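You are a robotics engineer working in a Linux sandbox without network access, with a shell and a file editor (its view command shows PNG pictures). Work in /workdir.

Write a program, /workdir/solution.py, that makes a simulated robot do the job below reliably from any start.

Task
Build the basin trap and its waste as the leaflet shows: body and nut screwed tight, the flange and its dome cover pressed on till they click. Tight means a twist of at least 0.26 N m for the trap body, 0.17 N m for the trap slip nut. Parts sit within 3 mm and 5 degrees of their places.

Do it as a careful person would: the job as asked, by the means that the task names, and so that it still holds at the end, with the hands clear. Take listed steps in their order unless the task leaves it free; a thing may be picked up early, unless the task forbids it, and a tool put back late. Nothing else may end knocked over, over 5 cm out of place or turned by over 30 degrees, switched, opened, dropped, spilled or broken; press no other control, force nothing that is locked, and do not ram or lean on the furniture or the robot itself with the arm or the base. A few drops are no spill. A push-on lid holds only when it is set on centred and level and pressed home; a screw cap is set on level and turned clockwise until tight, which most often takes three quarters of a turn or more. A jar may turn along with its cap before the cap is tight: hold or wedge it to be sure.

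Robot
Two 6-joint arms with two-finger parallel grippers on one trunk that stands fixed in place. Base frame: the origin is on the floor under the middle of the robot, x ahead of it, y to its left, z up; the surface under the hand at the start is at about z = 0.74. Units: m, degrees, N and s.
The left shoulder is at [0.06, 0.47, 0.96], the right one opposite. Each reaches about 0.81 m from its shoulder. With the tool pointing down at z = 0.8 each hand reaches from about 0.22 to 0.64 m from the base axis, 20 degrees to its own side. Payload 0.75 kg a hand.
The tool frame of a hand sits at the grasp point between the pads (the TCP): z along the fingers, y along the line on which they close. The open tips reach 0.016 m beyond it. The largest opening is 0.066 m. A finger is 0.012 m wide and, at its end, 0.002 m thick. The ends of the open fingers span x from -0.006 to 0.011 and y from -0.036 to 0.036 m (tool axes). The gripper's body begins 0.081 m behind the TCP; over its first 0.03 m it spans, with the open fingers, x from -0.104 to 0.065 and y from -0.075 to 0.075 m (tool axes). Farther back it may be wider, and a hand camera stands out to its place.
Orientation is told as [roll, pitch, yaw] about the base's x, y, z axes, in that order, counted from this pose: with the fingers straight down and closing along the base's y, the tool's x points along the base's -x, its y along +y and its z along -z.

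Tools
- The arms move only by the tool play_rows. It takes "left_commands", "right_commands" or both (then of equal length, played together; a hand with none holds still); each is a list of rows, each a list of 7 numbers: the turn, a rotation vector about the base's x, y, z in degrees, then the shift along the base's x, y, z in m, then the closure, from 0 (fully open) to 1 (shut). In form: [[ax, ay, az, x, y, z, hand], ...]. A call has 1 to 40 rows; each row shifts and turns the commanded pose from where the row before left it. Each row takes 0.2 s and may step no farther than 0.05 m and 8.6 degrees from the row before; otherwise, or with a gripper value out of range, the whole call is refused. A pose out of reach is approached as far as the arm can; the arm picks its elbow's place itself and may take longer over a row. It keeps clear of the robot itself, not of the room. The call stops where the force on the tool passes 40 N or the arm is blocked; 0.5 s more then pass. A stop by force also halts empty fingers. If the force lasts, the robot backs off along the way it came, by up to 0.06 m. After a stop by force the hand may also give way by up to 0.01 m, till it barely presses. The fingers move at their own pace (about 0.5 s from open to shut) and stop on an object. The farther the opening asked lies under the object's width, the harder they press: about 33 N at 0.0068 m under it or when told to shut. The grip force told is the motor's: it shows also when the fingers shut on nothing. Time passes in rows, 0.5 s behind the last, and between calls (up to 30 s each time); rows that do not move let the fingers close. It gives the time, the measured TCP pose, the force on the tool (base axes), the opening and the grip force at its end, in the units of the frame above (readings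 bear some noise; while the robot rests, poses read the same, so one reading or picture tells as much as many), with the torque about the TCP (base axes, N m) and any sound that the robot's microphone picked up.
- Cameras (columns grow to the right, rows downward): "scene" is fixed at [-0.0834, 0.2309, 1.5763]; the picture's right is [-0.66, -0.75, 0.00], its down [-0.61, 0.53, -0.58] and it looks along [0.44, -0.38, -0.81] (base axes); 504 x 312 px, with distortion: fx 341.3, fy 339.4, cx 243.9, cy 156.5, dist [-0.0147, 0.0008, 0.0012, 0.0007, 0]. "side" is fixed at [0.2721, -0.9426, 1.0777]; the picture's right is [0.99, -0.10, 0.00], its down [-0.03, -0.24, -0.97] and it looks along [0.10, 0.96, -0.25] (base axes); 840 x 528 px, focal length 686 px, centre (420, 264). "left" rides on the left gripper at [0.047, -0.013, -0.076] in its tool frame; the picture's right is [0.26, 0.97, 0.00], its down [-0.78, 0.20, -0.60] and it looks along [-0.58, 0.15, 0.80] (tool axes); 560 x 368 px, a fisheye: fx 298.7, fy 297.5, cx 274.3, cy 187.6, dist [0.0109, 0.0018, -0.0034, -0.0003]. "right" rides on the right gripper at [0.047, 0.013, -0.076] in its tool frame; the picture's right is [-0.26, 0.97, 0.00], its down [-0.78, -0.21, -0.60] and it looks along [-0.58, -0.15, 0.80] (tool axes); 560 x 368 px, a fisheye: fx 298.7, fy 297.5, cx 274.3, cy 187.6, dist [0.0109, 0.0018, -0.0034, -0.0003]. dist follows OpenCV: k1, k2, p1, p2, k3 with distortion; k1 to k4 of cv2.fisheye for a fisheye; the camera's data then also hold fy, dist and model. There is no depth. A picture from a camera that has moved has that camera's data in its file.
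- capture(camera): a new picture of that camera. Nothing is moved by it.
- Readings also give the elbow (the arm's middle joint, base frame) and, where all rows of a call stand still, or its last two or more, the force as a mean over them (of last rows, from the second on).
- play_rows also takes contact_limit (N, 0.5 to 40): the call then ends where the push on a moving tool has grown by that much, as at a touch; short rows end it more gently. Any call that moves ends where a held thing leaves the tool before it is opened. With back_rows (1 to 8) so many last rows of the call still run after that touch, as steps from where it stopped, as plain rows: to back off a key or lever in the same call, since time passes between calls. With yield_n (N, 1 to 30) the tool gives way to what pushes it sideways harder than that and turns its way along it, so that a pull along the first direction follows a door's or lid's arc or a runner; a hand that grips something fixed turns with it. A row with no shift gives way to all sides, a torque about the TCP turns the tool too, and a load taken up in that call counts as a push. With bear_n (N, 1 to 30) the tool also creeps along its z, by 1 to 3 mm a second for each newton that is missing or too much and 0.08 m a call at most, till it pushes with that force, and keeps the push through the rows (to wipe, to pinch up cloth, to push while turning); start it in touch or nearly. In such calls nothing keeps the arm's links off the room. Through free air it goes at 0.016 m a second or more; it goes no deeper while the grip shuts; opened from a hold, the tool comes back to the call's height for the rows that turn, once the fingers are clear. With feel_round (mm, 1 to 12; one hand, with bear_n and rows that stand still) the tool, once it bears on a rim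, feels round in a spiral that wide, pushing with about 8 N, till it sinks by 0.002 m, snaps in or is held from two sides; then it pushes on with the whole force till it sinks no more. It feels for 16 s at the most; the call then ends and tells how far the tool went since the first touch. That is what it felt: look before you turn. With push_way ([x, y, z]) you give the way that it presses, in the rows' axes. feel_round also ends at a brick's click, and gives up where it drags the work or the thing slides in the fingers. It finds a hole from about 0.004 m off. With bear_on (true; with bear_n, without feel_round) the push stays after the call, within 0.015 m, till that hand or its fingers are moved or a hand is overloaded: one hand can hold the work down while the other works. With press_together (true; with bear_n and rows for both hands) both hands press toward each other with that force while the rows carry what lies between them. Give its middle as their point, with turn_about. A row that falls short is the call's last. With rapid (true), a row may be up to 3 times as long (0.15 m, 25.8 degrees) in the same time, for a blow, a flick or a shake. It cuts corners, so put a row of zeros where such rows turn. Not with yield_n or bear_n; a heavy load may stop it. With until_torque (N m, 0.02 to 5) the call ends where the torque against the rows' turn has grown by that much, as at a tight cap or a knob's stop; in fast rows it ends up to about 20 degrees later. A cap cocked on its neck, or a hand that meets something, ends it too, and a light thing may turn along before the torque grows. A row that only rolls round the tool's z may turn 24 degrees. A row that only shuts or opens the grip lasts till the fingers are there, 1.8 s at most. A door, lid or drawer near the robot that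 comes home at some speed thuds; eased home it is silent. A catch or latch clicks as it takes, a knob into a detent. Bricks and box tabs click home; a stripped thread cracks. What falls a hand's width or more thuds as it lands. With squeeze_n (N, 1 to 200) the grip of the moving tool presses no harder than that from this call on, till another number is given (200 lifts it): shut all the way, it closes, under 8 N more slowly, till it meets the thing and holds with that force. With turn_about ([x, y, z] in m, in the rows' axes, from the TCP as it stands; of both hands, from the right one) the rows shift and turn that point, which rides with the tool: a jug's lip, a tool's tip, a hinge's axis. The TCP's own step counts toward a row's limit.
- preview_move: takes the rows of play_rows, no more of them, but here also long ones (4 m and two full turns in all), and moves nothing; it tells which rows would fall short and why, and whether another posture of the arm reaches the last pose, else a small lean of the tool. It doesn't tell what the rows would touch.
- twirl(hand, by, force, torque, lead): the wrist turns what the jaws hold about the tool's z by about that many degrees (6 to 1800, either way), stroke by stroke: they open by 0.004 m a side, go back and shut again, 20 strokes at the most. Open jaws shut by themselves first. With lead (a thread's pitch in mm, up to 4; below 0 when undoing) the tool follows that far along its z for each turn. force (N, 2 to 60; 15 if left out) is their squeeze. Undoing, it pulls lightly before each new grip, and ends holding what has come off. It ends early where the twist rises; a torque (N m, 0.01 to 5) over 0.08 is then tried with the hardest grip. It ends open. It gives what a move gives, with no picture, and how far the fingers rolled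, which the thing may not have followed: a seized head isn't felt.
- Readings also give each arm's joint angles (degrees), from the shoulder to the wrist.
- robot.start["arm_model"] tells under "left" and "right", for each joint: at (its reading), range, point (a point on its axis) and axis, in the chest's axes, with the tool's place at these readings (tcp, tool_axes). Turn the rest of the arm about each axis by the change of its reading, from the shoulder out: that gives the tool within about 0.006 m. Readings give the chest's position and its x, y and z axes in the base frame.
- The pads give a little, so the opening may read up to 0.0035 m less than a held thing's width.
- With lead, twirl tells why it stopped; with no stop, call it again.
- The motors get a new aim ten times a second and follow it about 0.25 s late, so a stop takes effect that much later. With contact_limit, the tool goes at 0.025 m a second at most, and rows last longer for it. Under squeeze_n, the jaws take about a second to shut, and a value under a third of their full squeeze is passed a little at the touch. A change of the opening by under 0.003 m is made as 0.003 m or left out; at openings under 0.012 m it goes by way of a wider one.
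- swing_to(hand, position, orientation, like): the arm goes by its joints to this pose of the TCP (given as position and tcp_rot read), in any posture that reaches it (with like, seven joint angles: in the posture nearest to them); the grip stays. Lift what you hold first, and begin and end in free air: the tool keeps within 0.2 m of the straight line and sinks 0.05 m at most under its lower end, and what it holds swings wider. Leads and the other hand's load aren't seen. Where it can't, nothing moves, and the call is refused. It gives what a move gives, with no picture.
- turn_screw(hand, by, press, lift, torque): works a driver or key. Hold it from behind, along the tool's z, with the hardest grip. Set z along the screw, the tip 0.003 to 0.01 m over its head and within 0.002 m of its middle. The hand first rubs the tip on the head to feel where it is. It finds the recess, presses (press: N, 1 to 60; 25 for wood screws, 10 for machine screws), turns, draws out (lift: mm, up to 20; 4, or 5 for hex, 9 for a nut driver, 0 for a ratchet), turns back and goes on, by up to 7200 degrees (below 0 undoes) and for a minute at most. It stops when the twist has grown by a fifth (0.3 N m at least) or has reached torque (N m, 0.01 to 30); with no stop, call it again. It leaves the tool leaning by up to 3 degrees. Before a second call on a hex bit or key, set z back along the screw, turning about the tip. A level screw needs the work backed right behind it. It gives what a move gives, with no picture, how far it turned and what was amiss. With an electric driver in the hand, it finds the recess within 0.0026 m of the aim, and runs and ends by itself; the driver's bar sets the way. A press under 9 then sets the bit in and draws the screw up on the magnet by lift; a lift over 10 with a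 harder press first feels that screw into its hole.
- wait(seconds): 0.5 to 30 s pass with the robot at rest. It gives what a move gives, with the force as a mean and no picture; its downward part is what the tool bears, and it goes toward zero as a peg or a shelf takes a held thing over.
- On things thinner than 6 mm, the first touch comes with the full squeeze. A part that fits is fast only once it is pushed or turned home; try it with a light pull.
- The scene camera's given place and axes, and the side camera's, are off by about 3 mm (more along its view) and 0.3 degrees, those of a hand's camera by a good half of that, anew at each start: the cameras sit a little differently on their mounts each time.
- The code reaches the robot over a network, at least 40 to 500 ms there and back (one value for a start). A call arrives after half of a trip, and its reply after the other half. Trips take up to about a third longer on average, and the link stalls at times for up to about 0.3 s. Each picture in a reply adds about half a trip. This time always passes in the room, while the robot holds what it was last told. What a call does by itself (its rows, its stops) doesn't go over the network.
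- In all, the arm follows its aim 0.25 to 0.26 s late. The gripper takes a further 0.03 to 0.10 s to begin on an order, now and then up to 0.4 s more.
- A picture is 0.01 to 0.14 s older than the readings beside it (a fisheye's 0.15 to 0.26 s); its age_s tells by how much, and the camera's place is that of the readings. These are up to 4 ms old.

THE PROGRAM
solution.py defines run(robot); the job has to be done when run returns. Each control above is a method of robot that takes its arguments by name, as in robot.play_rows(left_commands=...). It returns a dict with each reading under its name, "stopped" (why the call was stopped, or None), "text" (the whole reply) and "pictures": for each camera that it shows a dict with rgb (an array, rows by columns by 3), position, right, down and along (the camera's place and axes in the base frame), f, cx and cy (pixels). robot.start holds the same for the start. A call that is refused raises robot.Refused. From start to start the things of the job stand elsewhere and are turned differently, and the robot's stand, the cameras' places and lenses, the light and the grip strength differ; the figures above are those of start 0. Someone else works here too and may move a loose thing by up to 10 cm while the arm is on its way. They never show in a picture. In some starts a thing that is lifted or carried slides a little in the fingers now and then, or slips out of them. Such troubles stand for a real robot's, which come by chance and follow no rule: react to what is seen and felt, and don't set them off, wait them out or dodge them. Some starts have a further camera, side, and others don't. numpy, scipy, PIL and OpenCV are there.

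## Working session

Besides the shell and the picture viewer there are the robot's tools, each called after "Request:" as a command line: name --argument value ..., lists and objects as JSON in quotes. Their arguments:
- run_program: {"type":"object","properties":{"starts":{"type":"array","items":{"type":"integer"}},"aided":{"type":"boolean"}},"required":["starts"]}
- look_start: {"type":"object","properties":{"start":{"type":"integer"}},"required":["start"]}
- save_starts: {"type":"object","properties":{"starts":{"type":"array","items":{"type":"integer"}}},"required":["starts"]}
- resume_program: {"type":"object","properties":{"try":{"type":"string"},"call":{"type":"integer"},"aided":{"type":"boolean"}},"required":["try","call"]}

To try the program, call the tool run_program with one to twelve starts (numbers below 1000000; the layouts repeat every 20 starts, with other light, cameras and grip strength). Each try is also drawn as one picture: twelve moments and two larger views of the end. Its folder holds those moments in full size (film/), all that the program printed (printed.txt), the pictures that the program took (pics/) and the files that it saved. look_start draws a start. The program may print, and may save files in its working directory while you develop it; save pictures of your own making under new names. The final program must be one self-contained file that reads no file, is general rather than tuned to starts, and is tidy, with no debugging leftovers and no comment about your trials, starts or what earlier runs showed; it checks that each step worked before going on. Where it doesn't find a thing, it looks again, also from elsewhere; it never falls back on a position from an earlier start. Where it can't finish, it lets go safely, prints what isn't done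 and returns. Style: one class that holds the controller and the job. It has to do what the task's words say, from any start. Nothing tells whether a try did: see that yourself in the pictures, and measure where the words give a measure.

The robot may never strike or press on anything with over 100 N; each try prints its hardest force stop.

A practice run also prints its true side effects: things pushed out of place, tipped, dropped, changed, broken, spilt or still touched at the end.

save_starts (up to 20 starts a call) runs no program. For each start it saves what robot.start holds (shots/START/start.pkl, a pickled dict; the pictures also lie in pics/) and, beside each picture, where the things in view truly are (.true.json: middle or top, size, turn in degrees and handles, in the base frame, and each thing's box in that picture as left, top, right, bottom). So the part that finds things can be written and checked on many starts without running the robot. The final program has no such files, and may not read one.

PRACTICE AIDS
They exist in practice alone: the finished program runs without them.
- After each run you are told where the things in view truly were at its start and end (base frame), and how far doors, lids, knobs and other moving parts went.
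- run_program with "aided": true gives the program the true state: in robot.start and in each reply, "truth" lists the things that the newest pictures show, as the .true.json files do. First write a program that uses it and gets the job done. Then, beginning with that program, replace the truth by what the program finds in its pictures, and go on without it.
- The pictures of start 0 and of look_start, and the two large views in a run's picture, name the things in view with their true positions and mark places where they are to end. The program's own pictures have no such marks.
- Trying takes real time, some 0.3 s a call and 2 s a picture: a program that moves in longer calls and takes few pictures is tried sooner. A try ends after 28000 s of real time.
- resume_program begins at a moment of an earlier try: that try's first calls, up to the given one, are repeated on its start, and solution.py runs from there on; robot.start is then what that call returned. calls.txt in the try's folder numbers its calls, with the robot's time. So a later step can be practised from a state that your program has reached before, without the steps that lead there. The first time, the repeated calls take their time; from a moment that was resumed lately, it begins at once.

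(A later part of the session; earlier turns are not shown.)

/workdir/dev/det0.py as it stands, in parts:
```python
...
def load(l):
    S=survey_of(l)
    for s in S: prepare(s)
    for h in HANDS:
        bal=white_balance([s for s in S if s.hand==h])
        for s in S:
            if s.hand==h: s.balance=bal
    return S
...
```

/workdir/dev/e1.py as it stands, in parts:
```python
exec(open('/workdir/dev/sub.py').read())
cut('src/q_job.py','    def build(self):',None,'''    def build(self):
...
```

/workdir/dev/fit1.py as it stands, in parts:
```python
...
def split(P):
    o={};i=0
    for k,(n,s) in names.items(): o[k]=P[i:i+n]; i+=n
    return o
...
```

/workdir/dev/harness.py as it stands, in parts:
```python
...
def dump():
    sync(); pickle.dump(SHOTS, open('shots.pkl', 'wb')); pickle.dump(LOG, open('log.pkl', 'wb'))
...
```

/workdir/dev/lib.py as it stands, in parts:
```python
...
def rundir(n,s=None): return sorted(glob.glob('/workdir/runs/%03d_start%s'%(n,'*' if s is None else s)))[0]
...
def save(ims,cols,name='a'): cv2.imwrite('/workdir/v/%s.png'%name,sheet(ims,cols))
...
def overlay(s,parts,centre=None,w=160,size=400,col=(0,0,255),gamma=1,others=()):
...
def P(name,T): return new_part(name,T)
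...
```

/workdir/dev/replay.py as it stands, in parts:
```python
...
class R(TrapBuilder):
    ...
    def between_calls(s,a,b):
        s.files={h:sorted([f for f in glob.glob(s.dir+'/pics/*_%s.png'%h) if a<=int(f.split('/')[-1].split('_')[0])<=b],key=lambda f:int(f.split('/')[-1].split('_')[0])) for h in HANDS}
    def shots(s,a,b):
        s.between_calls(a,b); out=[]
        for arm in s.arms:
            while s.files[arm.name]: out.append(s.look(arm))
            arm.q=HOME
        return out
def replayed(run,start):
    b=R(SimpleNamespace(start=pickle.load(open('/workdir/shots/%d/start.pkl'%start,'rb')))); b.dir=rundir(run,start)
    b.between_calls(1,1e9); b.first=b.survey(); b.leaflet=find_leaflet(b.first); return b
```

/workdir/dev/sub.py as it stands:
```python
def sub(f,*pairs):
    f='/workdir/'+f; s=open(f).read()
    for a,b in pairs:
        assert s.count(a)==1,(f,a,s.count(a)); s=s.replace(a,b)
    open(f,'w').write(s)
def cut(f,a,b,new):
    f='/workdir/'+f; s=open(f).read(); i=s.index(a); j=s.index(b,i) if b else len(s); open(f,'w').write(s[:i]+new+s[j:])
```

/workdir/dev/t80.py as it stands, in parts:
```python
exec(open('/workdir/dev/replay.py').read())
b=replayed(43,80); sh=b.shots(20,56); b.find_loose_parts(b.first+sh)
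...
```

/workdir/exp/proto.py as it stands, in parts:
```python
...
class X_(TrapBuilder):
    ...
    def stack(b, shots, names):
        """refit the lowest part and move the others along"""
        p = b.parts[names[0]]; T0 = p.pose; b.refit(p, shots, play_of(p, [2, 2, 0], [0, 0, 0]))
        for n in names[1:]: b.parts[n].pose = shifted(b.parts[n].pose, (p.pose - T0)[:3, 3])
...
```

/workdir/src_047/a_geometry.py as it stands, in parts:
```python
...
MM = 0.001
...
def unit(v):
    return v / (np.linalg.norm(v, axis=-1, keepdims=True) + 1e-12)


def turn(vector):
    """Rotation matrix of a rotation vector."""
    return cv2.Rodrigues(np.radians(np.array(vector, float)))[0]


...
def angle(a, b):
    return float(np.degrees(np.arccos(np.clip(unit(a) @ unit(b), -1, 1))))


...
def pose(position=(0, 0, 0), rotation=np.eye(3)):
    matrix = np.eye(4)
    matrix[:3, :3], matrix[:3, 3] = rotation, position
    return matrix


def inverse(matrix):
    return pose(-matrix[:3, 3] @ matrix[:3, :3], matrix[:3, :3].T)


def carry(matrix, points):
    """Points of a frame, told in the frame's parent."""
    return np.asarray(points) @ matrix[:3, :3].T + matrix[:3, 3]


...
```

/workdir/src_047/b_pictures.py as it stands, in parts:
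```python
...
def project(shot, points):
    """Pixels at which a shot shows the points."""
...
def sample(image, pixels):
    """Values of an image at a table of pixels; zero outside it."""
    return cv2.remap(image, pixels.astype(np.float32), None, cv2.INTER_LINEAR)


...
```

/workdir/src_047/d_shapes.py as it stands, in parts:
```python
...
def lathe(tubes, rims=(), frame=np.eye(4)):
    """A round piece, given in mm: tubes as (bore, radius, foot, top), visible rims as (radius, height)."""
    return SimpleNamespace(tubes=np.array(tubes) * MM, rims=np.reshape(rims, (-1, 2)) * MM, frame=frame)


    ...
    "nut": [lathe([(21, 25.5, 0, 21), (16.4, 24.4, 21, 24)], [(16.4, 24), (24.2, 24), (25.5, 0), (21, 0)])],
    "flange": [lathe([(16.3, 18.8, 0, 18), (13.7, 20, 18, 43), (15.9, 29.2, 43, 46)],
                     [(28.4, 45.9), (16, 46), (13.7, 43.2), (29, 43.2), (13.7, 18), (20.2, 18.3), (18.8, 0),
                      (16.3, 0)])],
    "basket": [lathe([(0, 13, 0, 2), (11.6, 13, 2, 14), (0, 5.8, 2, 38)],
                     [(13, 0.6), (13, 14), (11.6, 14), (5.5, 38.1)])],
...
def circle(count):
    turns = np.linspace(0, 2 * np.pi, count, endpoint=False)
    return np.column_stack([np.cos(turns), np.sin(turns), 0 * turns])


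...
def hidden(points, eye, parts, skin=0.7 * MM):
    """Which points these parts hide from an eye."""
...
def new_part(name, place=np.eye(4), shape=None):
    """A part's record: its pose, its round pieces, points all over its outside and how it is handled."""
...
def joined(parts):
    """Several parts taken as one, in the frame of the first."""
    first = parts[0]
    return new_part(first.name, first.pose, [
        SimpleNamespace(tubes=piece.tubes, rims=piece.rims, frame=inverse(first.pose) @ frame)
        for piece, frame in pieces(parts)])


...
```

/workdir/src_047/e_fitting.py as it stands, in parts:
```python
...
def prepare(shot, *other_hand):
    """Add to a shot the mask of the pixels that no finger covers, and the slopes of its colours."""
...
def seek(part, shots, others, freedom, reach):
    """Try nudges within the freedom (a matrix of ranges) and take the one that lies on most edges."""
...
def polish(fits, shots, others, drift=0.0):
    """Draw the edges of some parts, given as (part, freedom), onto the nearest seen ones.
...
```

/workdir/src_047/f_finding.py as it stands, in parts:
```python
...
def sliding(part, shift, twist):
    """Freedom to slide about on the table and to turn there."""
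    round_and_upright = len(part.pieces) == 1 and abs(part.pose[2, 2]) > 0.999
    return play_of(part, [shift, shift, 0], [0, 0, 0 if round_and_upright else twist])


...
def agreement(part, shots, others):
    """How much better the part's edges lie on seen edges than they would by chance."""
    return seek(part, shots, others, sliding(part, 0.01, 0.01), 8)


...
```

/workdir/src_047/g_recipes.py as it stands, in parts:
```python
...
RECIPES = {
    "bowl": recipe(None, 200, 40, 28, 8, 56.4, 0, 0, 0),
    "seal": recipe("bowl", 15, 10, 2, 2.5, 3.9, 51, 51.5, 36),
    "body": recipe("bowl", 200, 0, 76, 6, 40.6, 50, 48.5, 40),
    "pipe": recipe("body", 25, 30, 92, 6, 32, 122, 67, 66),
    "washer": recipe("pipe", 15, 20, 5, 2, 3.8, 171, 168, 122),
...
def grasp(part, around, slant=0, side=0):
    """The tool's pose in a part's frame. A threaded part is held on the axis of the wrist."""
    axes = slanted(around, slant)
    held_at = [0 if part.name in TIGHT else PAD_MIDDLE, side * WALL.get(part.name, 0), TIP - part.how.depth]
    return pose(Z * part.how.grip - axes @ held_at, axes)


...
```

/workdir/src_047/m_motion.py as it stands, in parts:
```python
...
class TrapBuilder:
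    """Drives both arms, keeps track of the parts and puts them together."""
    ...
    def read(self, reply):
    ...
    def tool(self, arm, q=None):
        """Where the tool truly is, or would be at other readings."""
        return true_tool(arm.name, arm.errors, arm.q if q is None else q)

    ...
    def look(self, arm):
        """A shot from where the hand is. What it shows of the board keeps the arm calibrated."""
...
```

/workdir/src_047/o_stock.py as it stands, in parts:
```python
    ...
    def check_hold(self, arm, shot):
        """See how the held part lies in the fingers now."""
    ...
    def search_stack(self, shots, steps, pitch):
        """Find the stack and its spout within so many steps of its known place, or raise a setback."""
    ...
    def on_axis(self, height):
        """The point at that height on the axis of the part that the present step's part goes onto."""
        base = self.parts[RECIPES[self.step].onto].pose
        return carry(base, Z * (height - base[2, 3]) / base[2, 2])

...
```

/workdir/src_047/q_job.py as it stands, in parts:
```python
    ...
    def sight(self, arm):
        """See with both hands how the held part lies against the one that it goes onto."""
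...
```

```bash
cd /workdir && cat > dev/t205.py <<'E'
exec(open('/workdir/dev/replay.py').read())
b=replayed(47,205)
num=lambda f:int(f.split('/')[-1].split('_')[0])
b.shots(75,900)     # keep the calibration going
S={}
b.arms[1].gap=.057
b.between_calls(909,1161)
files=sorted(b.files['left']+b.files['right'],key=num)
for f in files:
    arm=b.arms['right' in f]
    if num(f)>=1159: b.arms[1].gap=.066
    S[num(f)]=b.look(arm)
b.robot=None
pickle.dump((S,vars(b)),open('/tmp/s205.pkl','wb'))
print(sorted(S))
E
OMP_NUM_THREADS=1 python dev/t205.py
```

```text
[909, 912, 921, 924, 925, 926, 929, 930, 947, 948, 950, 952, 962, 963, 966, 967, 982, 983, 986, 987, 1003, 1004, 1006, 1007, 1024, 1025, 1028, 1029, 1043, 1044, 1047, 1048, 1055, 1056, 1059, 1060, 1069, 1070, 1073, 1074, 1083, 1084, 1087, 1088, 1104, 1105, 1107, 1108, 1119, 1120, 1123, 1124, 1135, 1136, 1138, 1139, 1153, 1154, 1159, 1161]
```

```bash
cd /workdir && cat > dev/t205b.py <<'E'
exec(open('/workdir/dev/replay.py').read())
S,V=pickle.load(open('/tmp/s205.pkl','rb')); b=TrapBuilder.__new__(TrapBuilder); vars(b).update(V)
B=inverse(pose([.393,.086,.748],turn(Z*(-91+90)))); c=carry(B,[.285,.019,.748]); print(c)
b.done=['bowl','seal','body','pipe','washer','ring','nut']; b.step='flange'
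b.stack=[new_part(n,pose(c*[1,1,0]+Z*RECIPES[n].seat,turn(Z*-83))) for n in b.done]; b.parts={p.name:p for p in b.stack}
b.search_stack([S[1159],S[1161],S[926]],1,.006); print('stack',b.stack[0].pose[:3,3])
arm=b.arms[1]; part=b.parts['flange']=arm.held=new_part('flange'); arm.gap=.057
# planned hold
best=None
for sl in (-20,-10,0,10,20):
    arm.hold=inverse(grasp(part,0,sl)); part.pose=S[921].tool@arm.hold; b.check_hold(arm,S[921]); a=agreement(part,[S[921]],[]); print(sl,'%.2f'%a,angle(inverse(arm.hold)[:3,2],-Z))
    if best is None or a>best[0]: best=(a,arm.hold)
arm.hold=best[1]; ims=[]
ks=sorted(S)[4:-2]
for r,l in zip(ks[::2],ks[1::2]):
    queue=[S[r],S[l]]; b.look=lambda arm:queue.pop(0); arm.q=S[r].q; b.tool=lambda arm,q=None:S[r].tool
    cam=S[l].camera.copy(); b.sight(arm); p=part
    print(r,'off',((p.pose[:2,3]-b.on_axis(p.pose[2,3])[:2])*1e3).round(1),'z %.1f'%(p.pose[2,3]*1e3),'tilt',np.degrees(p.pose[:2,2]).round(1),'slant %.1f'%angle(inverse(arm.hold)[:3,2],-Z),'agree %.2f %.2f'%tuple(agreement(p,[s],b.stack) for s in (S[r],S[l])),'stack',(b.stack[0].pose[:2,3]*1e3).round(1),'camshift',((S[l].camera-cam)[:3,3]*1e3).round(1), 'stack agree %.2f %.2f'%tuple(agreement(joined(b.stack),[s],[p]) for s in (S[r],S[l])))
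    if r in (929,947,966,982,1003,1153):
        ims+=[overlay(S[r],[p,*b.stack],carry(p.pose,Z*.03),220,500),overlay(S[l],[p,*b.stack],carry(p.pose,Z*.0),170,500)]
print('left view right-axis',S[l].camera[:3,0],'along',S[l].camera[:3,2], 'right cam', S[r].camera[:3,3]-b.stack[0].pose[:3,3])
save(ims,4)
E
OMP_NUM_THREADS=1 python dev/t205b.py
```

```text
[-0.11 -0.07  0.  ]
stack [-0.11 -0.07  0.  ]
-20 0.05 18.72485559348069
-10 0.07 9.685116320418736
0 0.10 1.1906652354429197
10 0.12 9.872097439267518
20 0.13 20.201276724818367
925 off [ 5.2 -4.3] z 180.2 tilt [-5.1  3.1] slant 17.4 agree 0.16 0.00 stack [-110.9  -74.4] camshift [-0.5  0.  -0.3] stack agree 0.05 0.25
929 off [0.9 1. ] z 174.2 tilt [0.4 2.2] slant 17.8 agree 0.15 -0.01 stack [-110.6  -75. ] camshift [-0.2 -0.2 -0.3] stack agree 0.05 0.24
947 off [-2.1 -1.2] z 171.8 tilt [3.  0.8] slant 15.3 agree 0.17 0.04 stack [-110.   -74.3] camshift [ 0.2 -0.3 -0.7] stack agree 0.06 0.24
950 off [-3.8 -1.8] z 176.3 tilt [4.9 2.1] slant 19.4 agree 0.16 0.02 stack [-110.1  -74.4] camshift [ 0.  -0.4 -0.5] stack agree 0.06 0.25
962 off [-3.7 -2.7] z 170.9 tilt [2.9 3.6] slant 22.2 agree 0.16 0.02 stack [-109.5  -74.4] camshift [ 0.1 -0.3 -0.4] stack agree 0.04 0.24
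966 off [-2.8 -3.1] z 174.9 tilt [4.1 3.4] slant 22.3 agree 0.16 0.00 stack [-109.8  -73.8] camshift [ 0.2 -0.3 -0.5] stack agree 0.06 0.25
982 off [-3.8 -2.5] z 171.3 tilt [4.7 1.8] slant 21.2 agree 0.14 0.03 stack [-109.3  -73.6] camshift [-0.1  0.  -0.4] stack agree 0.05 0.24
986 off [-3.5 -2. ] z 175.3 tilt [5.5 2. ] slant 21.4 agree 0.16 0.02 stack [-109.4  -73.6] camshift [-0.1 -0.2 -0.3] stack agree 0.06 0.24
1003 off [-2.8 -2. ] z 171.3 tilt [4.3 3.1] slant 23.3 agree 0.16 0.04 stack [-108.9  -73.3] camshift [ 0.1 -0.3 -0.4] stack agree 0.04 0.23
1006 off [-3.6 -2.2] z 175.8 tilt [5.3 2.7] slant 22.7 agree 0.16 0.04 stack [-108.8  -73. ] camshift [ 0.2 -0.2 -0.4] stack agree 0.04 0.25
1024 off [-5.2 -1.2] z 171.2 tilt [5.1 2.6] slant 23.3 agree 0.16 0.05 stack [-108.4  -72.7] camshift [ 0.  -0.2 -0.3] stack agree 0.05 0.22
1028 off [-3.2 -0. ] z 177.3 tilt [4.8 1.6] slant 22.7 agree 0.16 0.02 stack [-108.4  -72.9] camshift [ 0.2 -0.3 -0.1] stack agree 0.06 0.23
1043 off [-1.8 -2.2] z 171.8 tilt [4.6 2.4] slant 22.9 agree 0.15 0.03 stack [-108.3  -72.7] camshift [-0.  -0.1 -0.4] stack agree 0.04 0.22
1047 off [-3.2 -2.3] z 175.3 tilt [4.6 2.1] slant 23.9 agree 0.16 0.03 stack [-108.7  -72.5] camshift [ 0.1 -0.2 -0.4] stack agree 0.04 0.23
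1055 off [-4.8 -1.3] z 171.7 tilt [5.1 1.4] slant 22.7 agree 0.15 0.05 stack [-108.2  -72.3] camshift [ 0.1 -0.2 -0.5] stack agree 0.06 0.23
1059 off [-3.7 -1.6] z 178.1 tilt [5.3 0.9] slant 22.5 agree 0.16 0.00 stack [-108.2  -71.7] camshift [-0.1 -0.1 -0.3] stack agree 0.06 0.24
1069 off [-3.4 -1.2] z 171.6 tilt [5.2 2.1] slant 23.2 agree 0.15 0.03 stack [-108.4  -72. ] camshift [ 0.2 -0.2 -0.4] stack agree 0.08 0.23
1073 off [-2.8  0.9] z 178.1 tilt [5.2 0.8] slant 22.9 agree 0.16 -0.00 stack [-108.4  -72.1] camshift [ 0.  -0.3 -0.2] stack agree 0.10 0.24
1083 off [-4.  -2.4] z 171.8 tilt [5.7 0.4] slant 21.9 agree 0.16 0.02 stack [-108.   -71.2] camshift [ 0.1 -0.2 -0.5] stack agree 0.04 0.22
1087 off [-4.4 -0.3] z 175.9 tilt [5.4 0.7] slant 22.5 agree 0.17 0.01 stack [-108.2  -71.4] camshift [-0.1 -0.1 -0.4] stack agree 0.06 0.23
1104 off [-3.  -1.1] z 171.8 tilt [4.9 1.7] slant 23.3 agree 0.15 0.04 stack [-108.2  -71.1] camshift [ 0.  -0.1 -0.6] stack agree 0.08 0.22
1107 off [-4.3 -1.6] z 176.0 tilt [5.  1.6] slant 23.3 agree 0.16 0.02 stack [-108.3  -71.3] camshift [ 0.1 -0.3 -0.4] stack agree 0.05 0.22
1119 off [-4.  -0.2] z 171.7 tilt [4.4 1.1] slant 23.4 agree 0.16 0.03 stack [-108.4  -70.9] camshift [ 0.1 -0.1 -0.6] stack agree 0.07 0.23
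1123 off [-4.2 -2.4] z 174.2 tilt [5.3 1.7] slant 23.6 agree 0.16 0.03 stack [-108.6  -71.1] camshift [ 0.1 -0.3 -0.3] stack agree 0.03 0.23
1135 off [-4.9 -1.4] z 171.6 tilt [4.6 1. ] slant 23.3 agree 0.16 0.03 stack [-108.1  -70.7] camshift [-0.1  0.  -0.5] stack agree 0.07 0.23
1138 off [-3.4 -1.6] z 175.8 tilt [4.8 0.7] slant 23.2 agree 0.16 0.02 stack [-108.3  -70.4] camshift [-0.1 -0.  -0.5] stack agree 0.07 0.23
1153 off [-5.6 -4.3] z 159.0 tilt [4.5 1.4] slant 24.2 agree 0.15 0.06 stack [-107.2  -68.3] camshift [-0.  -0.1 -0.1] stack agree 0.06 0.20
left view right-axis [ 0.88 -0.42 -0.23] along [-0.41 -0.91  0.09] right cam [0.01 0.01 0.3 ]
```

View /workdir/v/a.png

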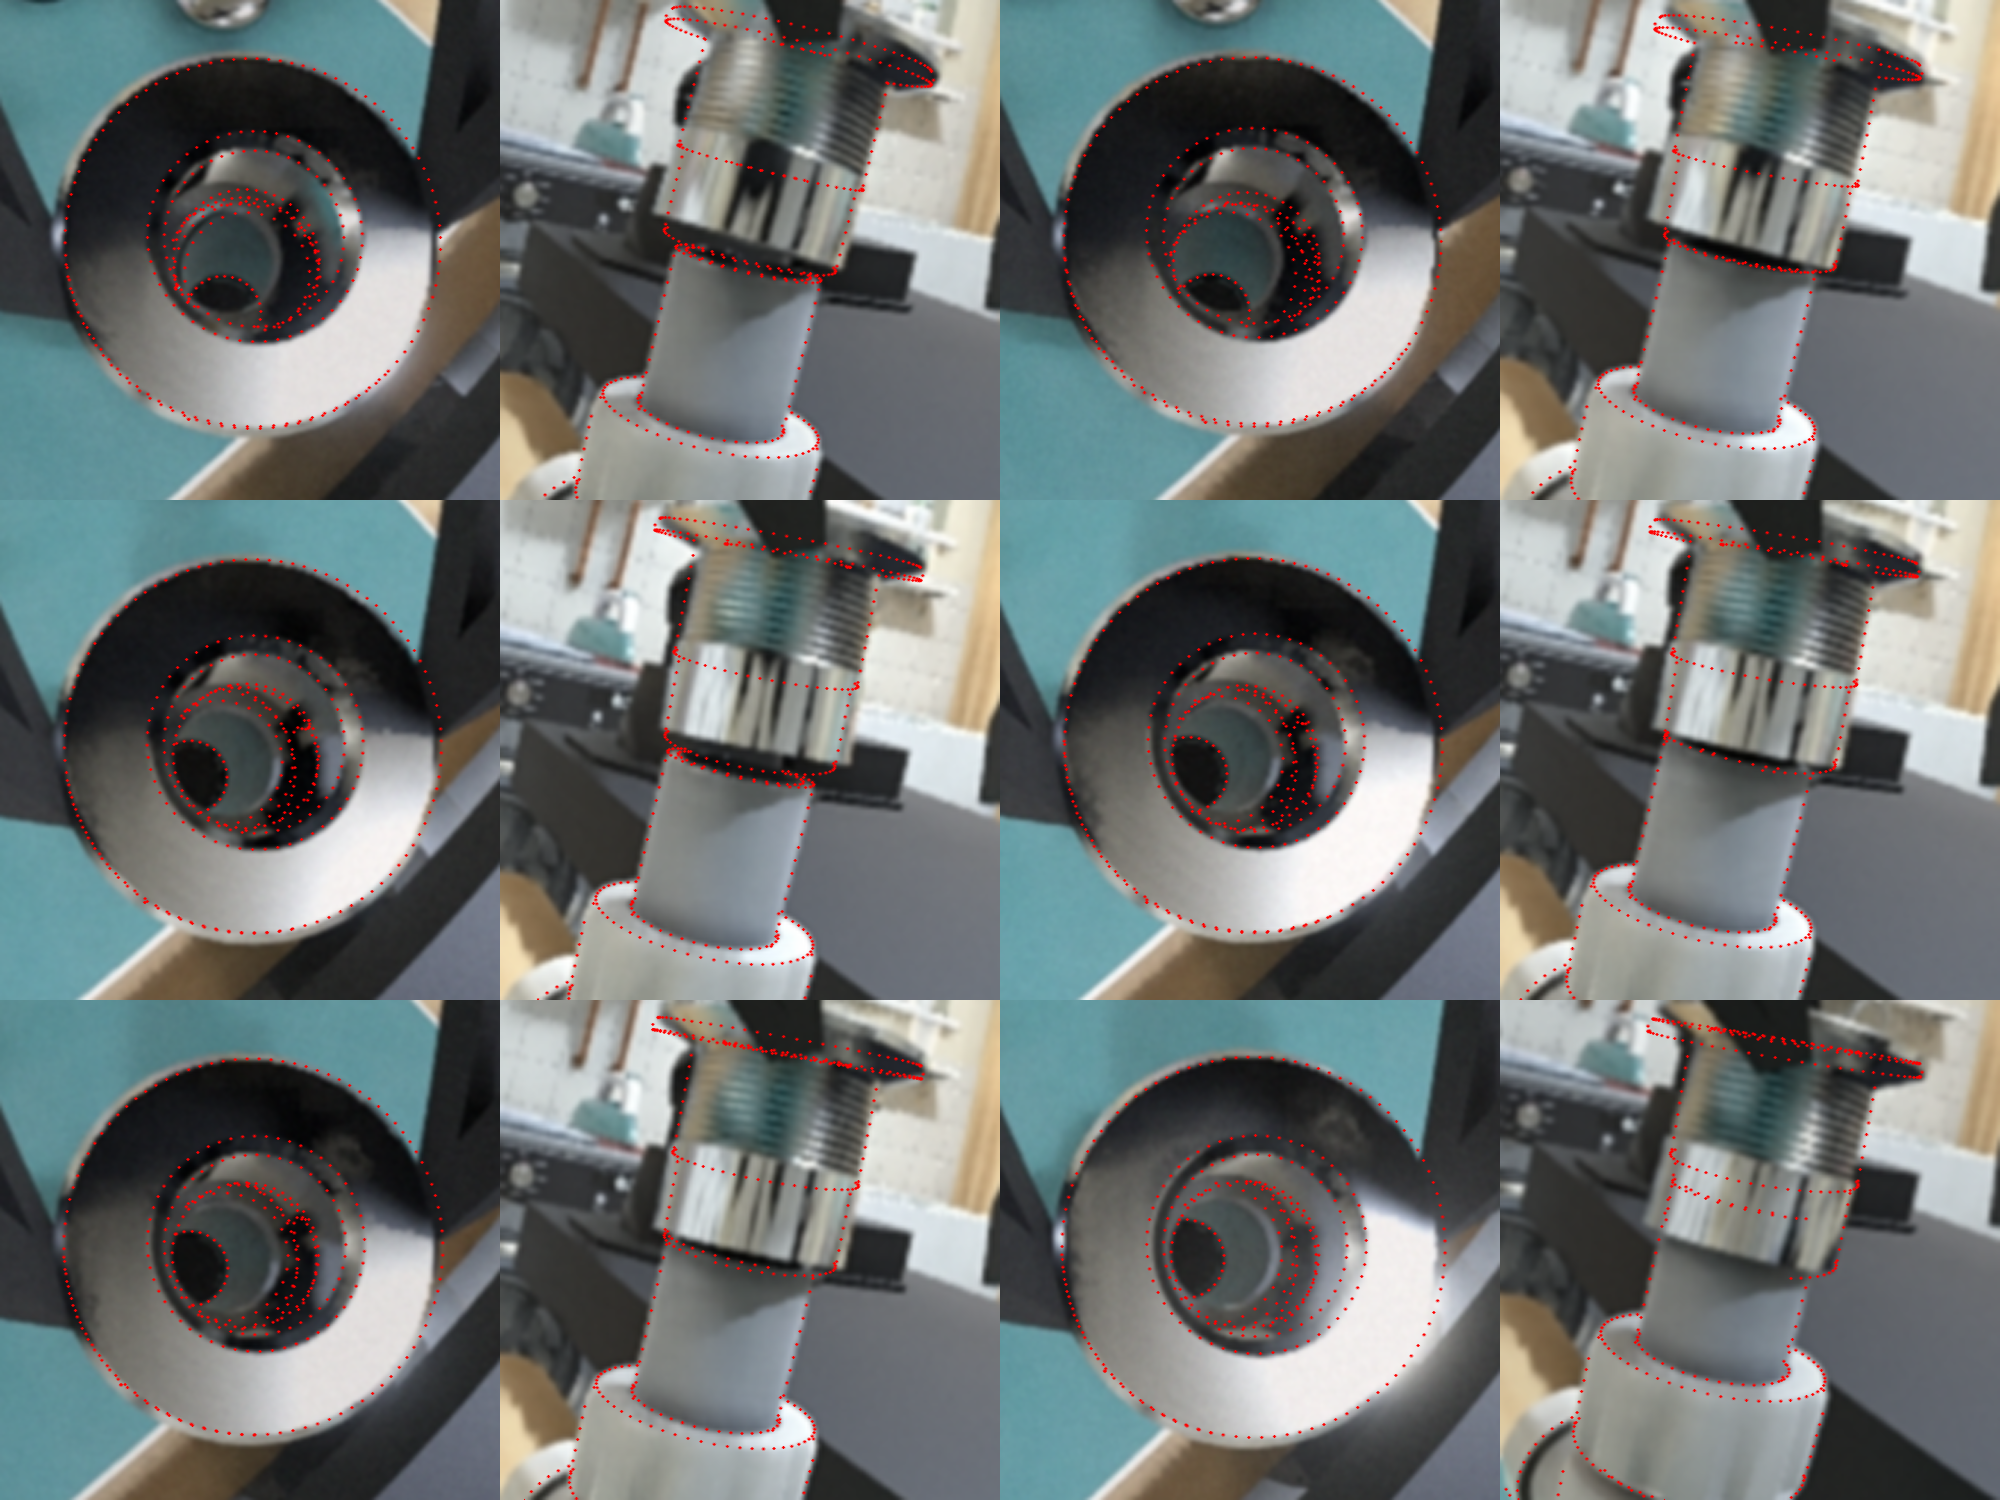

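```bash
cd /workdir && cat > dev/ledge.py <<'E'
exec(open('/workdir/dev/lib.py').read())
shots=[]
for n,s in [(42,68),(42,70),(42,71),(42,73),(42,77),(42,78),(42,79),(41,64),(41,46),(41,48)]:
    D=pickle.load(open(rundir(n,s)+'/shots.pkl','rb'))
    for d in D:
        if 'drawn' not in d or 'flange' not in d['drawn']: continue
        T=d['drawn']['flange']; eye=carry(inverse(T),d['camera'][:3,3])
        if T[2,2]<.9995 or not .1<eye[2]<.26 or np.hypot(*eye[:2])/(eye[2]-.046)>.55: continue
        if 'basket' in d['drawn'] and np.linalg.norm(d['drawn']['basket'][:2,3]-T[:2,3])<.03: continue
        sh=SimpleNamespace(**d); sh.image=cv2.GaussianBlur(cv2.imdecode(sh.image,1).astype(np.float32),(0,0),.7); prepare(sh)
        p=P('flange',T); 
        seek(p,[sh],[],sliding(p,1.5,0),8); polish([(p,sliding(p,1,0))],[sh],[])
        if agreement(p,[sh],[])>.12: shots.append((sh,p.pose,np.degrees(np.arctan2(np.hypot(*eye[:2]),eye[2]-.046))))
    del D
print(len(shots),np.round([s[2] for s in shots]))
R=np.arange(6,18,.25); H=np.arange(4,47,1.); M=np.zeros((len(H),len(R))); N=M.copy()
wall=[lathe([(14.2,20,0,43)])]
for sh,T,_ in shots:
    for i,h in enumerate(H):
        for j,r in enumerate(R):
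            sp=circle(40); pts=carry(T,sp*r*MM+Z*h*MM); px=project(sh,pts); al=unit(project(sh,pts+1e-4*np.cross(Z,sp)@T[:3,:3].T)-px)
            ok=(sample(sh.free,px[None])[0]>0)&~hidden(pts,sh.camera[:3,3],[new_part('flange',T,shape=wall)],.1*MM)
            bx,by=(sample(s_,px[None])[0] for s_ in sh.slopes); ac=al[:,::-1]*[-1,1]
            rise,stray=(np.linalg.norm(bx*w[:,:1]+by*w[:,1:],axis=-1) for w in (ac,al)); st=np.maximum(rise-stray,0)
            M[i,j]+=(st/(st+8))[ok].sum(); N[i,j]+=ok.sum()
A=M/(N+40); pk=(A==cv2.dilate(A,np.ones((5,5))))&(A>.2)
for i,j in np.argwhere(pk): print('r',R[j],'z',H[i],'%.2f'%A[i,j],N[i,j])
im=cv2.applyColorMap(cv2.resize((A[::-1]/A.max()*255).astype(np.uint8),(500,500),interpolation=0),cv2.COLORMAP_JET)
sel=sorted(shots,key=lambda s:s[2])
save([im]+[overlay(s,[P('flange',T)],carry(T,Z*.04),130,500) for s,T,_ in sel[:3]+sel[len(sel)//2:len(sel)//2+2]],3)
E
OMP_NUM_THREADS=1 timeout 550 python dev/ledge.py
```

```text
26 [18. 28. 20. 17. 16. 21. 18. 24. 26. 20. 28. 21. 23. 19.  8.  5.  4.  4. 23. 22. 28. 28. 19. 26. 22. 21.]
r 10.5 z 15.0 0.49 625.0
r 10.25 z 21.0 0.46 704.0
r 14.0 z 22.0 0.27 555.0
r 12.75 z 25.0 0.29 620.0
r 10.5 z 30.0 0.29 868.0
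r 13.75 z 34.0 0.32 633.0
r 12.25 z 37.0 0.33 907.0
r 6.5 z 43.0 0.21 920.0
r 14.0 z 43.0 0.48 938.0
r 6.75 z 46.0 0.21 920.0
r 8.0 z 46.0 0.21 920.0
r 16.0 z 46.0 0.59 944.0
```

View /workdir/v/a.png

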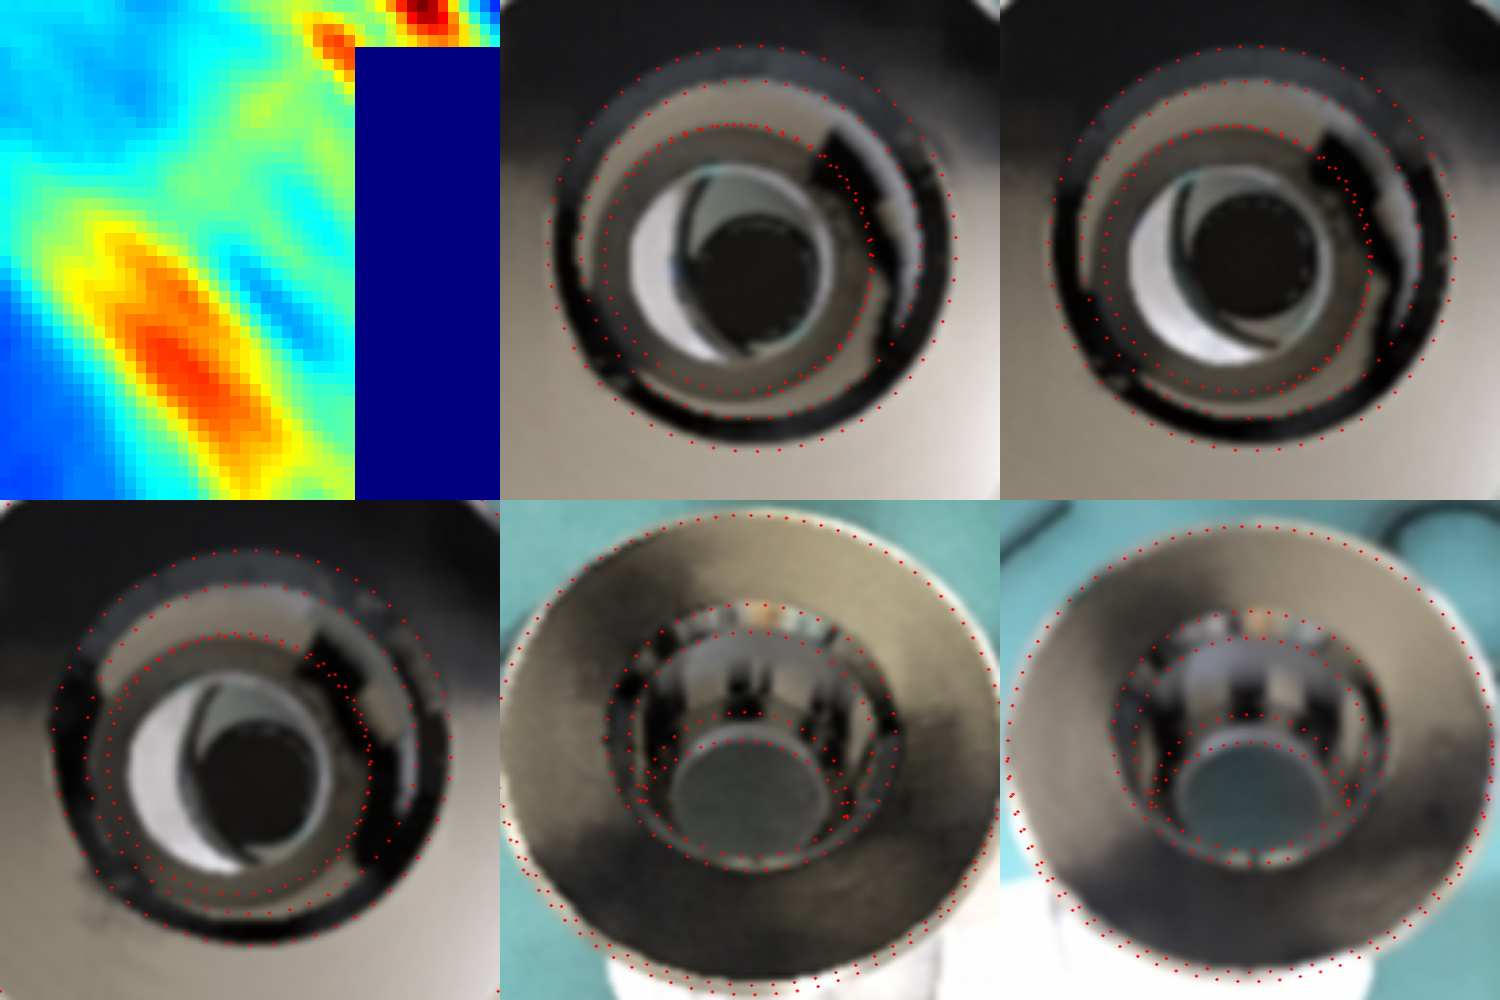

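```bash
cd /workdir && cat > /tmp/e.py <<'E'
exec(open('/workdir/dev/sub.py').read())
cut('src/d_shapes.py','    "flange": [lathe(','    "basket"','''    "flange": [lathe([(16.3, 18.8, 0, 17), (10.3, 20, 17, 22), (13.8, 20, 22, 43), (15.9, 29.2, 43, 46)],
                     [(28.4, 45.9), (16, 46), (13.8, 43.2), (29, 43.2), (13.8, 22), (10.3, 22), (10.3, 16.5),
                      (20.2, 18.3), (18.8, 0), (16.3, 0)])],
''')
E
python /tmp/e.py; OMP_NUM_THREADS=1 python dev/t205b.py | cut -c1-150
```

```text
[-0.11 -0.07  0.  ]
stack [-0.11 -0.07  0.  ]
-20 0.06 18.138637117573538
-10 0.05 9.713832718473792
0 0.07 0.7697799060459319
10 0.12 10.042744254401544
20 0.21 20.32261895071446
925 off [ 7.6 -4. ] z 180.8 tilt [-7.9  4.2] slant 20.5 agree 0.12 -0.02 stack [-110.8  -74.3] camshift [-0.3 -0.1 -0.3] stack agree 0.05 0.24
929 off [2.8 1.6] z 174.7 tilt [-2.6  1.9] slant 20.2 agree 0.13 0.06 stack [-110.1  -74.5] camshift [ 0.2 -0.3 -0.4] stack agree 0.05 0.23
947 off [ 1.7 -0.8] z 171.5 tilt [-2.4  0.2] slant 19.7 agree 0.13 0.08 stack [-109.9  -74. ] camshift [ 0.1 -0.3 -0.4] stack agree 0.07 0.24
950 off [-0.7  2.9] z 177.4 tilt [ 1.1 -4.2] slant 20.1 agree 0.18 0.01 stack [-110.1  -74.3] camshift [-0.  -0.3 -0.6] stack agree 0.11 0.25
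962 off [-0.8  2. ] z 171.1 tilt [-0.8 -3.2] slant 22.8 agree 0.19 0.02 stack [-109.5  -74.1] camshift [-0.  -0.2 -0.4] stack agree -1.00 0.24
966 off [0.1 2.4] z 175.1 tilt [ 0.1 -4. ] slant 22.9 agree 0.20 -0.03 stack [-109.8  -73.9] camshift [ 0.  -0.2 -0.5] stack agree -1.00 0.23
982 off [-0.2  2. ] z 171.2 tilt [-0.5 -3.6] slant 23.8 agree 0.19 0.03 stack [-109.2  -73.8] camshift [ 0.  -0.2 -0.2] stack agree -1.00 0.23
986 off [0.6 2.9] z 175.4 tilt [-0.6 -4.4] slant 24.5 agree 0.19 0.09 stack [-109.4  -73.6] camshift [-0.  -0.2 -0.4] stack agree -1.00 0.22
1003 off [0.2 3. ] z 171.1 tilt [-0.2 -4.2] slant 24.3 agree 0.19 0.01 stack [-108.9  -73.2] camshift [ 0.1 -0.2 -0. ] stack agree -1.00 0.23
1006 off [0.7 2.2] z 175.6 tilt [-0.5 -3.6] slant 25.3 agree 0.20 -0.04 stack [-108.9  -72.7] camshift [ 0.1 -0.1 -0.4] stack agree 0.10 0.23
1024 off [-1.   3.2] z 171.0 tilt [-0.1 -3.8] slant 25.2 agree 0.19 0.02 stack [-108.5  -72.7] camshift [-0.2  0.  -0.2] stack agree 0.10 0.24
1028 off [0.3 3.4] z 177.4 tilt [-0.6 -4.6] slant 25.0 agree 0.19 0.03 stack [-108.4  -72.9] camshift [ 0.1 -0.3 -0.4] stack agree 0.10 0.23
1043 off [2.5 2.7] z 171.5 tilt [-1.6 -3.5] slant 25.7 agree 0.19 0.03 stack [-108.2  -72.4] camshift [-0.  -0.  -0.2] stack agree -1.00 0.23
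1047 off [0.9 2.9] z 175.3 tilt [-0.7 -4.3] slant 25.8 agree 0.17 -0.03 stack [-108.6  -72.3] camshift [-0.  -0.1 -0.2] stack agree -1.00 0.21
1055 off [-0.3  2.6] z 171.4 tilt [-1.3 -4.2] slant 25.8 agree 0.18 0.03 stack [-108.2  -72.3] camshift [-0.1 -0.1 -0.3] stack agree 0.10 0.23
1059 off [0.7 2.7] z 178.2 tilt [-1.  -4.7] slant 25.7 agree 0.19 0.13 stack [-108.1  -71.8] camshift [-0.  -0.1 -0.7] stack agree 0.11 0.24
1069 off [1.3 2.9] z 171.4 tilt [-1.6 -3.9] slant 26.5 agree 0.18 -0.01 stack [-108.4  -72. ] camshift [ 0.1 -0.2 -0.3] stack agree -1.00 0.23
1073 off [0.9 4.2] z 178.1 tilt [-0.9 -4.9] slant 25.9 agree 0.18 0.01 stack [-108.2  -71.9] camshift [ 0.2 -0.3 -0.3] stack agree 0.11 0.23
1083 off [1. 1.] z 171.5 tilt [-1.4 -4. ] slant 26.2 agree 0.18 -0.02 stack [-108.   -71.3] camshift [-0.1 -0.1 -0.3] stack agree 0.10 0.23
1087 off [0.  3.2] z 175.9 tilt [-1.  -4.2] slant 26.0 agree 0.19 -0.03 stack [-108.2  -71.4] camshift [-0.1 -0.  -0.4] stack agree 0.10 0.23
1104 off [1.6 3.7] z 171.6 tilt [-1.7 -4.8] slant 25.8 agree 0.17 -0.01 stack [-108.2  -71.1] camshift [-0.1 -0.1 -0.2] stack agree -1.00 0.23
1107 off [0.2 2.6] z 176.1 tilt [-1.4 -4.3] slant 26.2 agree 0.17 0.03 stack [-108.3  -71.2] camshift [-0.  -0.2 -0.6] stack agree 0.12 0.22
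1119 off [0.5 3.7] z 171.5 tilt [-2.1 -4.2] slant 26.7 agree 0.18 0.00 stack [-108.5  -71.1] camshift [ 0.  -0.2 -0.2] stack agree -1.00 0.23
1123 off [0.4 1.7] z 174.1 tilt [-1.1 -4.2] slant 26.4 agree 0.16 -0.05 stack [-108.6  -71.1] camshift [-0.1 -0.2 -0.2] stack agree 0.11 0.21
1135 off [-0.4  2.2] z 171.5 tilt [-1.9 -4.1] slant 26.6 agree 0.17 0.01 stack [-108.1  -70.6] camshift [-0.1  0.1 -0.4] stack agree 0.12 0.22
1138 off [1. 2.] z 176.0 tilt [-1.7 -4. ] slant 26.8 agree 0.17 0.07 stack [-108.3  -70.4] camshift [-0.  -0.  -0.6] stack agree 0.11 0.23
1153 off [-0.5 -0.4] z 159.0 tilt [-2.7 -4.1] slant 28.0 agree 0.17 -0.01 stack [-107.1  -68.1] camshift [-0.1  0.  -0.1] stack agree -1.00 0.23
left view right-axis [ 0.88 -0.42 -0.23] along [-0.41 -0.91  0.09] right cam [0.01 0.01 0.3 ]
```

View /workdir/v/a.png

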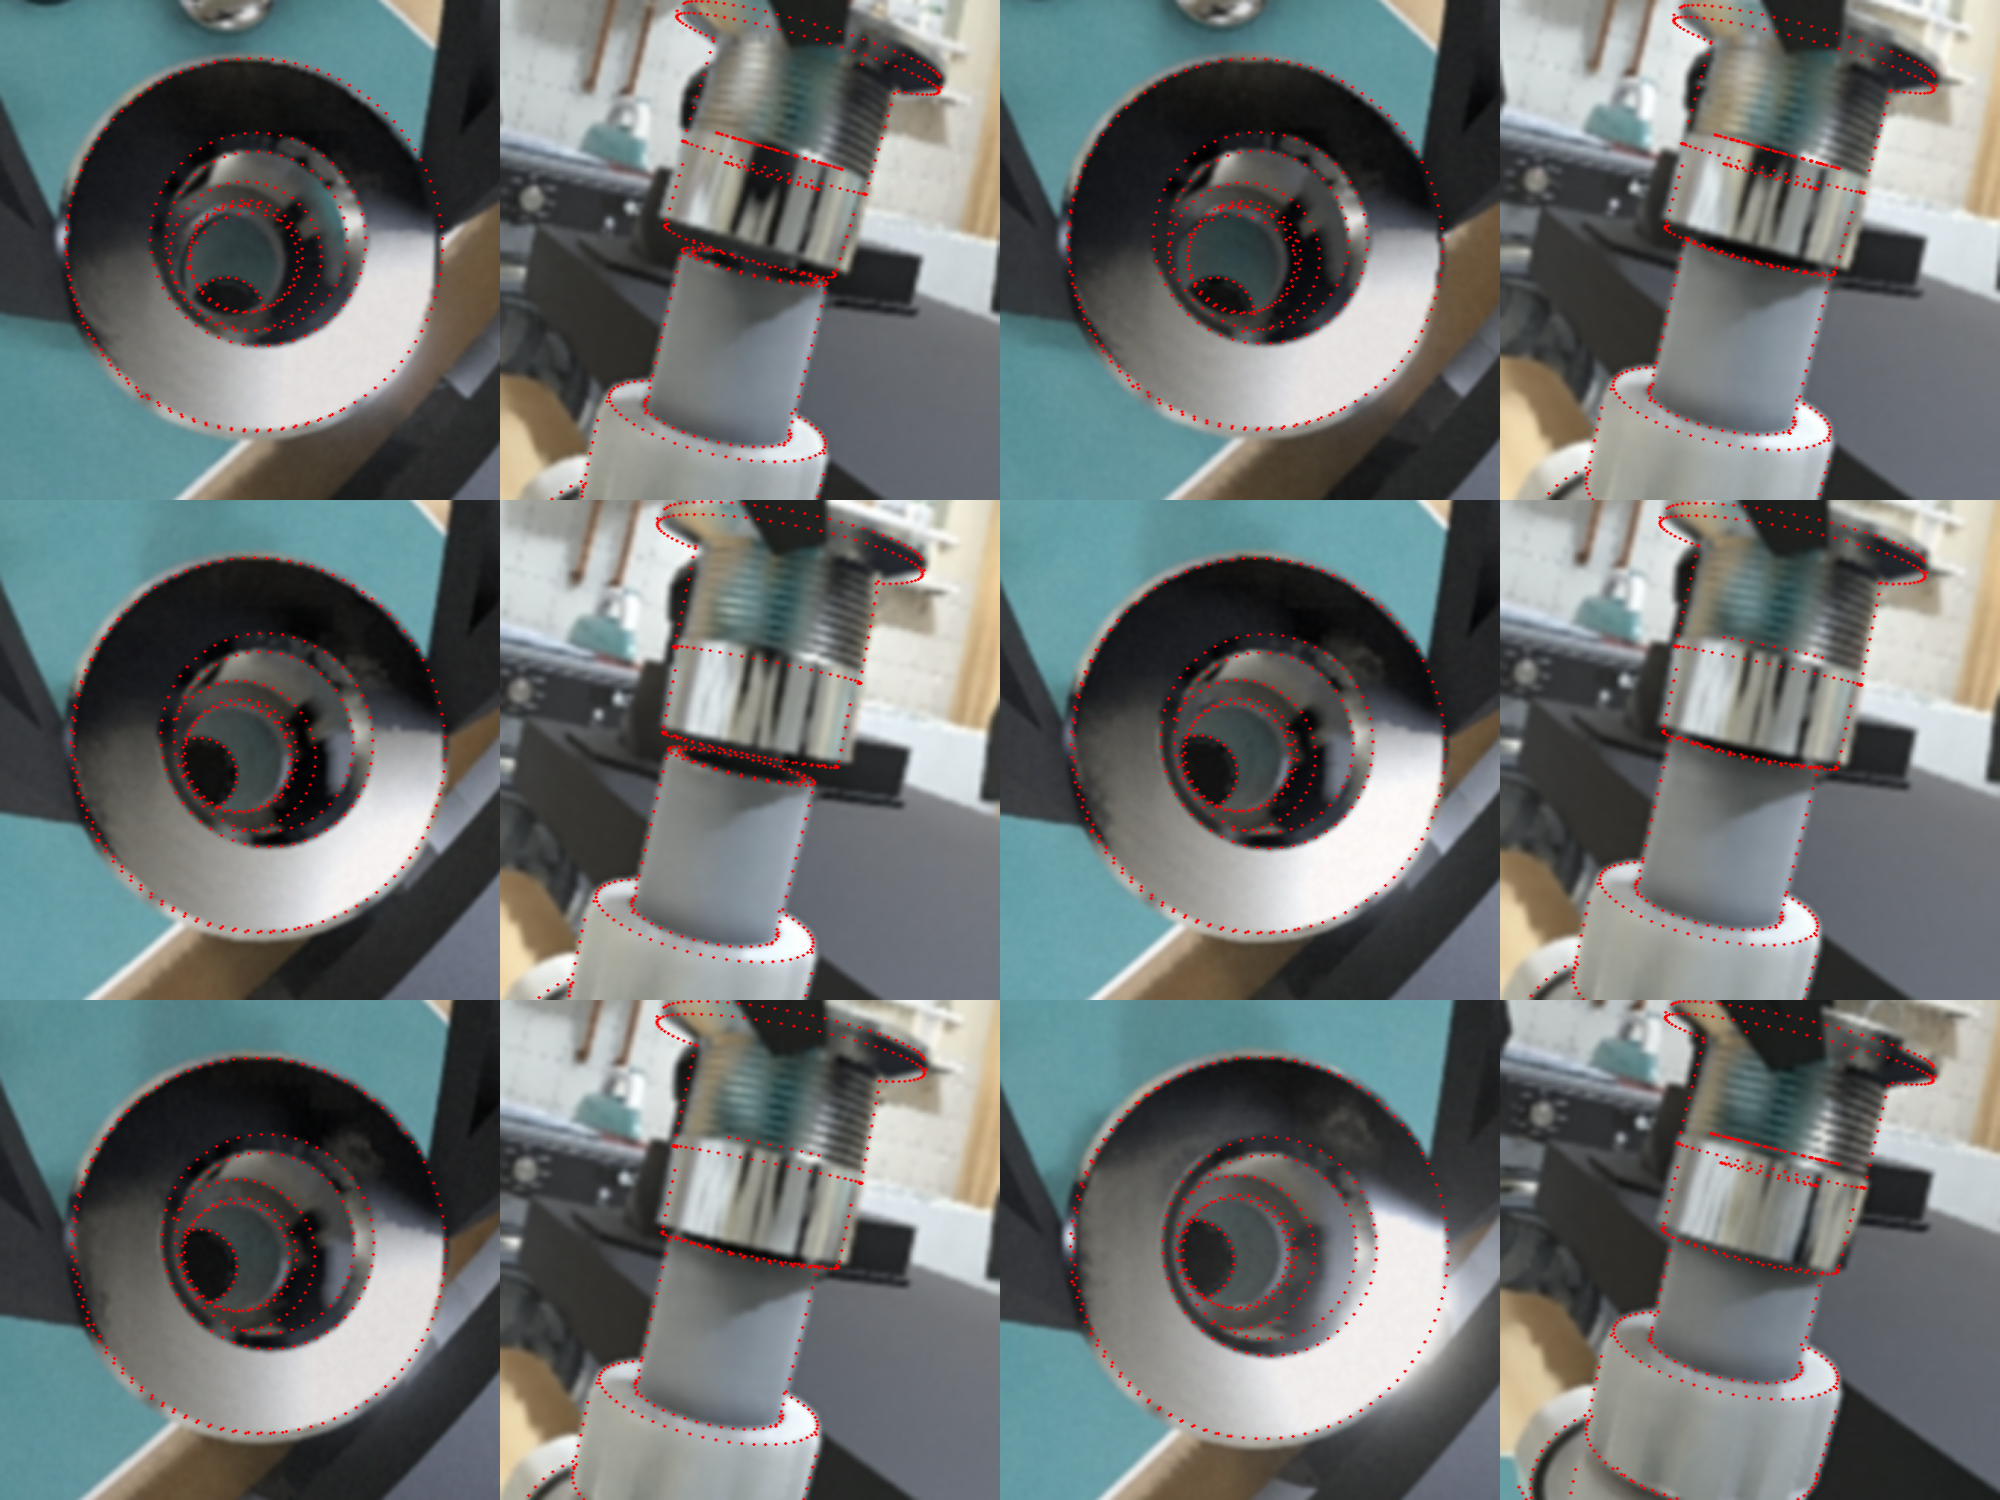

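```bash
cd /workdir && python - <<'E'
import glob,re,collections
D=collections.defaultdict(list)
for f in sorted(glob.glob('runs/03[5-9]*/printed.txt')+glob.glob('runs/04[0-6]*/printed.txt')):
    step=None;n=0;sl=None
    for l in open(f):
        if '=== STEP' in l or 'finished' in l:
            if n>2 and sl and int(sl)>0: D[step].append('s%s:%d'%(sl,(n-1)//2))
            step=l.split()[-1];n=0;sl=None
        m=re.search(r"plan \w+ 24 places -> .*slant (\d+)', 'lean (\d+)",l)
        if m: sl=m.group(1)
        n+='sight:' in l
for k,v in D.items(): print(k,' '.join(sorted(v)))
E
```

```text
pipe s10:1 s10:1 s10:1 s10:1 s10:1 s10:1 s10:1 s10:1 s10:1 s10:1 s10:1 s10:1 s10:1 s20:1 s20:1 s20:1 s20:1 s20:1 s20:1 s30:1 s30:1 s30:1 s30:2 s30:9
ring s10:1 s10:1 s10:1 s10:1 s10:1 s10:1 s10:1 s10:1 s20:1 s20:1 s20:1 s20:1
dome s10:1 s10:1 s10:1 s10:1 s10:1 s10:1 s10:4 s20:1 s20:1 s20:1 s20:1 s20:1
washer s10:1 s10:1 s10:1 s10:1 s10:1 s10:1 s10:2 s10:3 s20:1 s20:1
nut s10:1 s10:1 s10:1 s10:1 s10:1 s10:1 s10:1 s10:1 s10:1 s10:2 s10:2 s10:2 s20:1 s20:1 s20:1 s20:1
flange s10:1 s10:1 s10:1 s20:1 s20:1 s20:1 s20:1 s20:1 s20:1 s20:1 s20:1 s20:1 s20:1 s20:2 s20:4
basket s10:1 s10:1 s10:1 s10:1 s10:1 s20:1 s20:1 s20:1 s20:1 s20:1 s20:1 s20:1 s20:1 s20:1 s20:2 s30:1 s30:1 s30:1
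seal s10:1 s10:1
```

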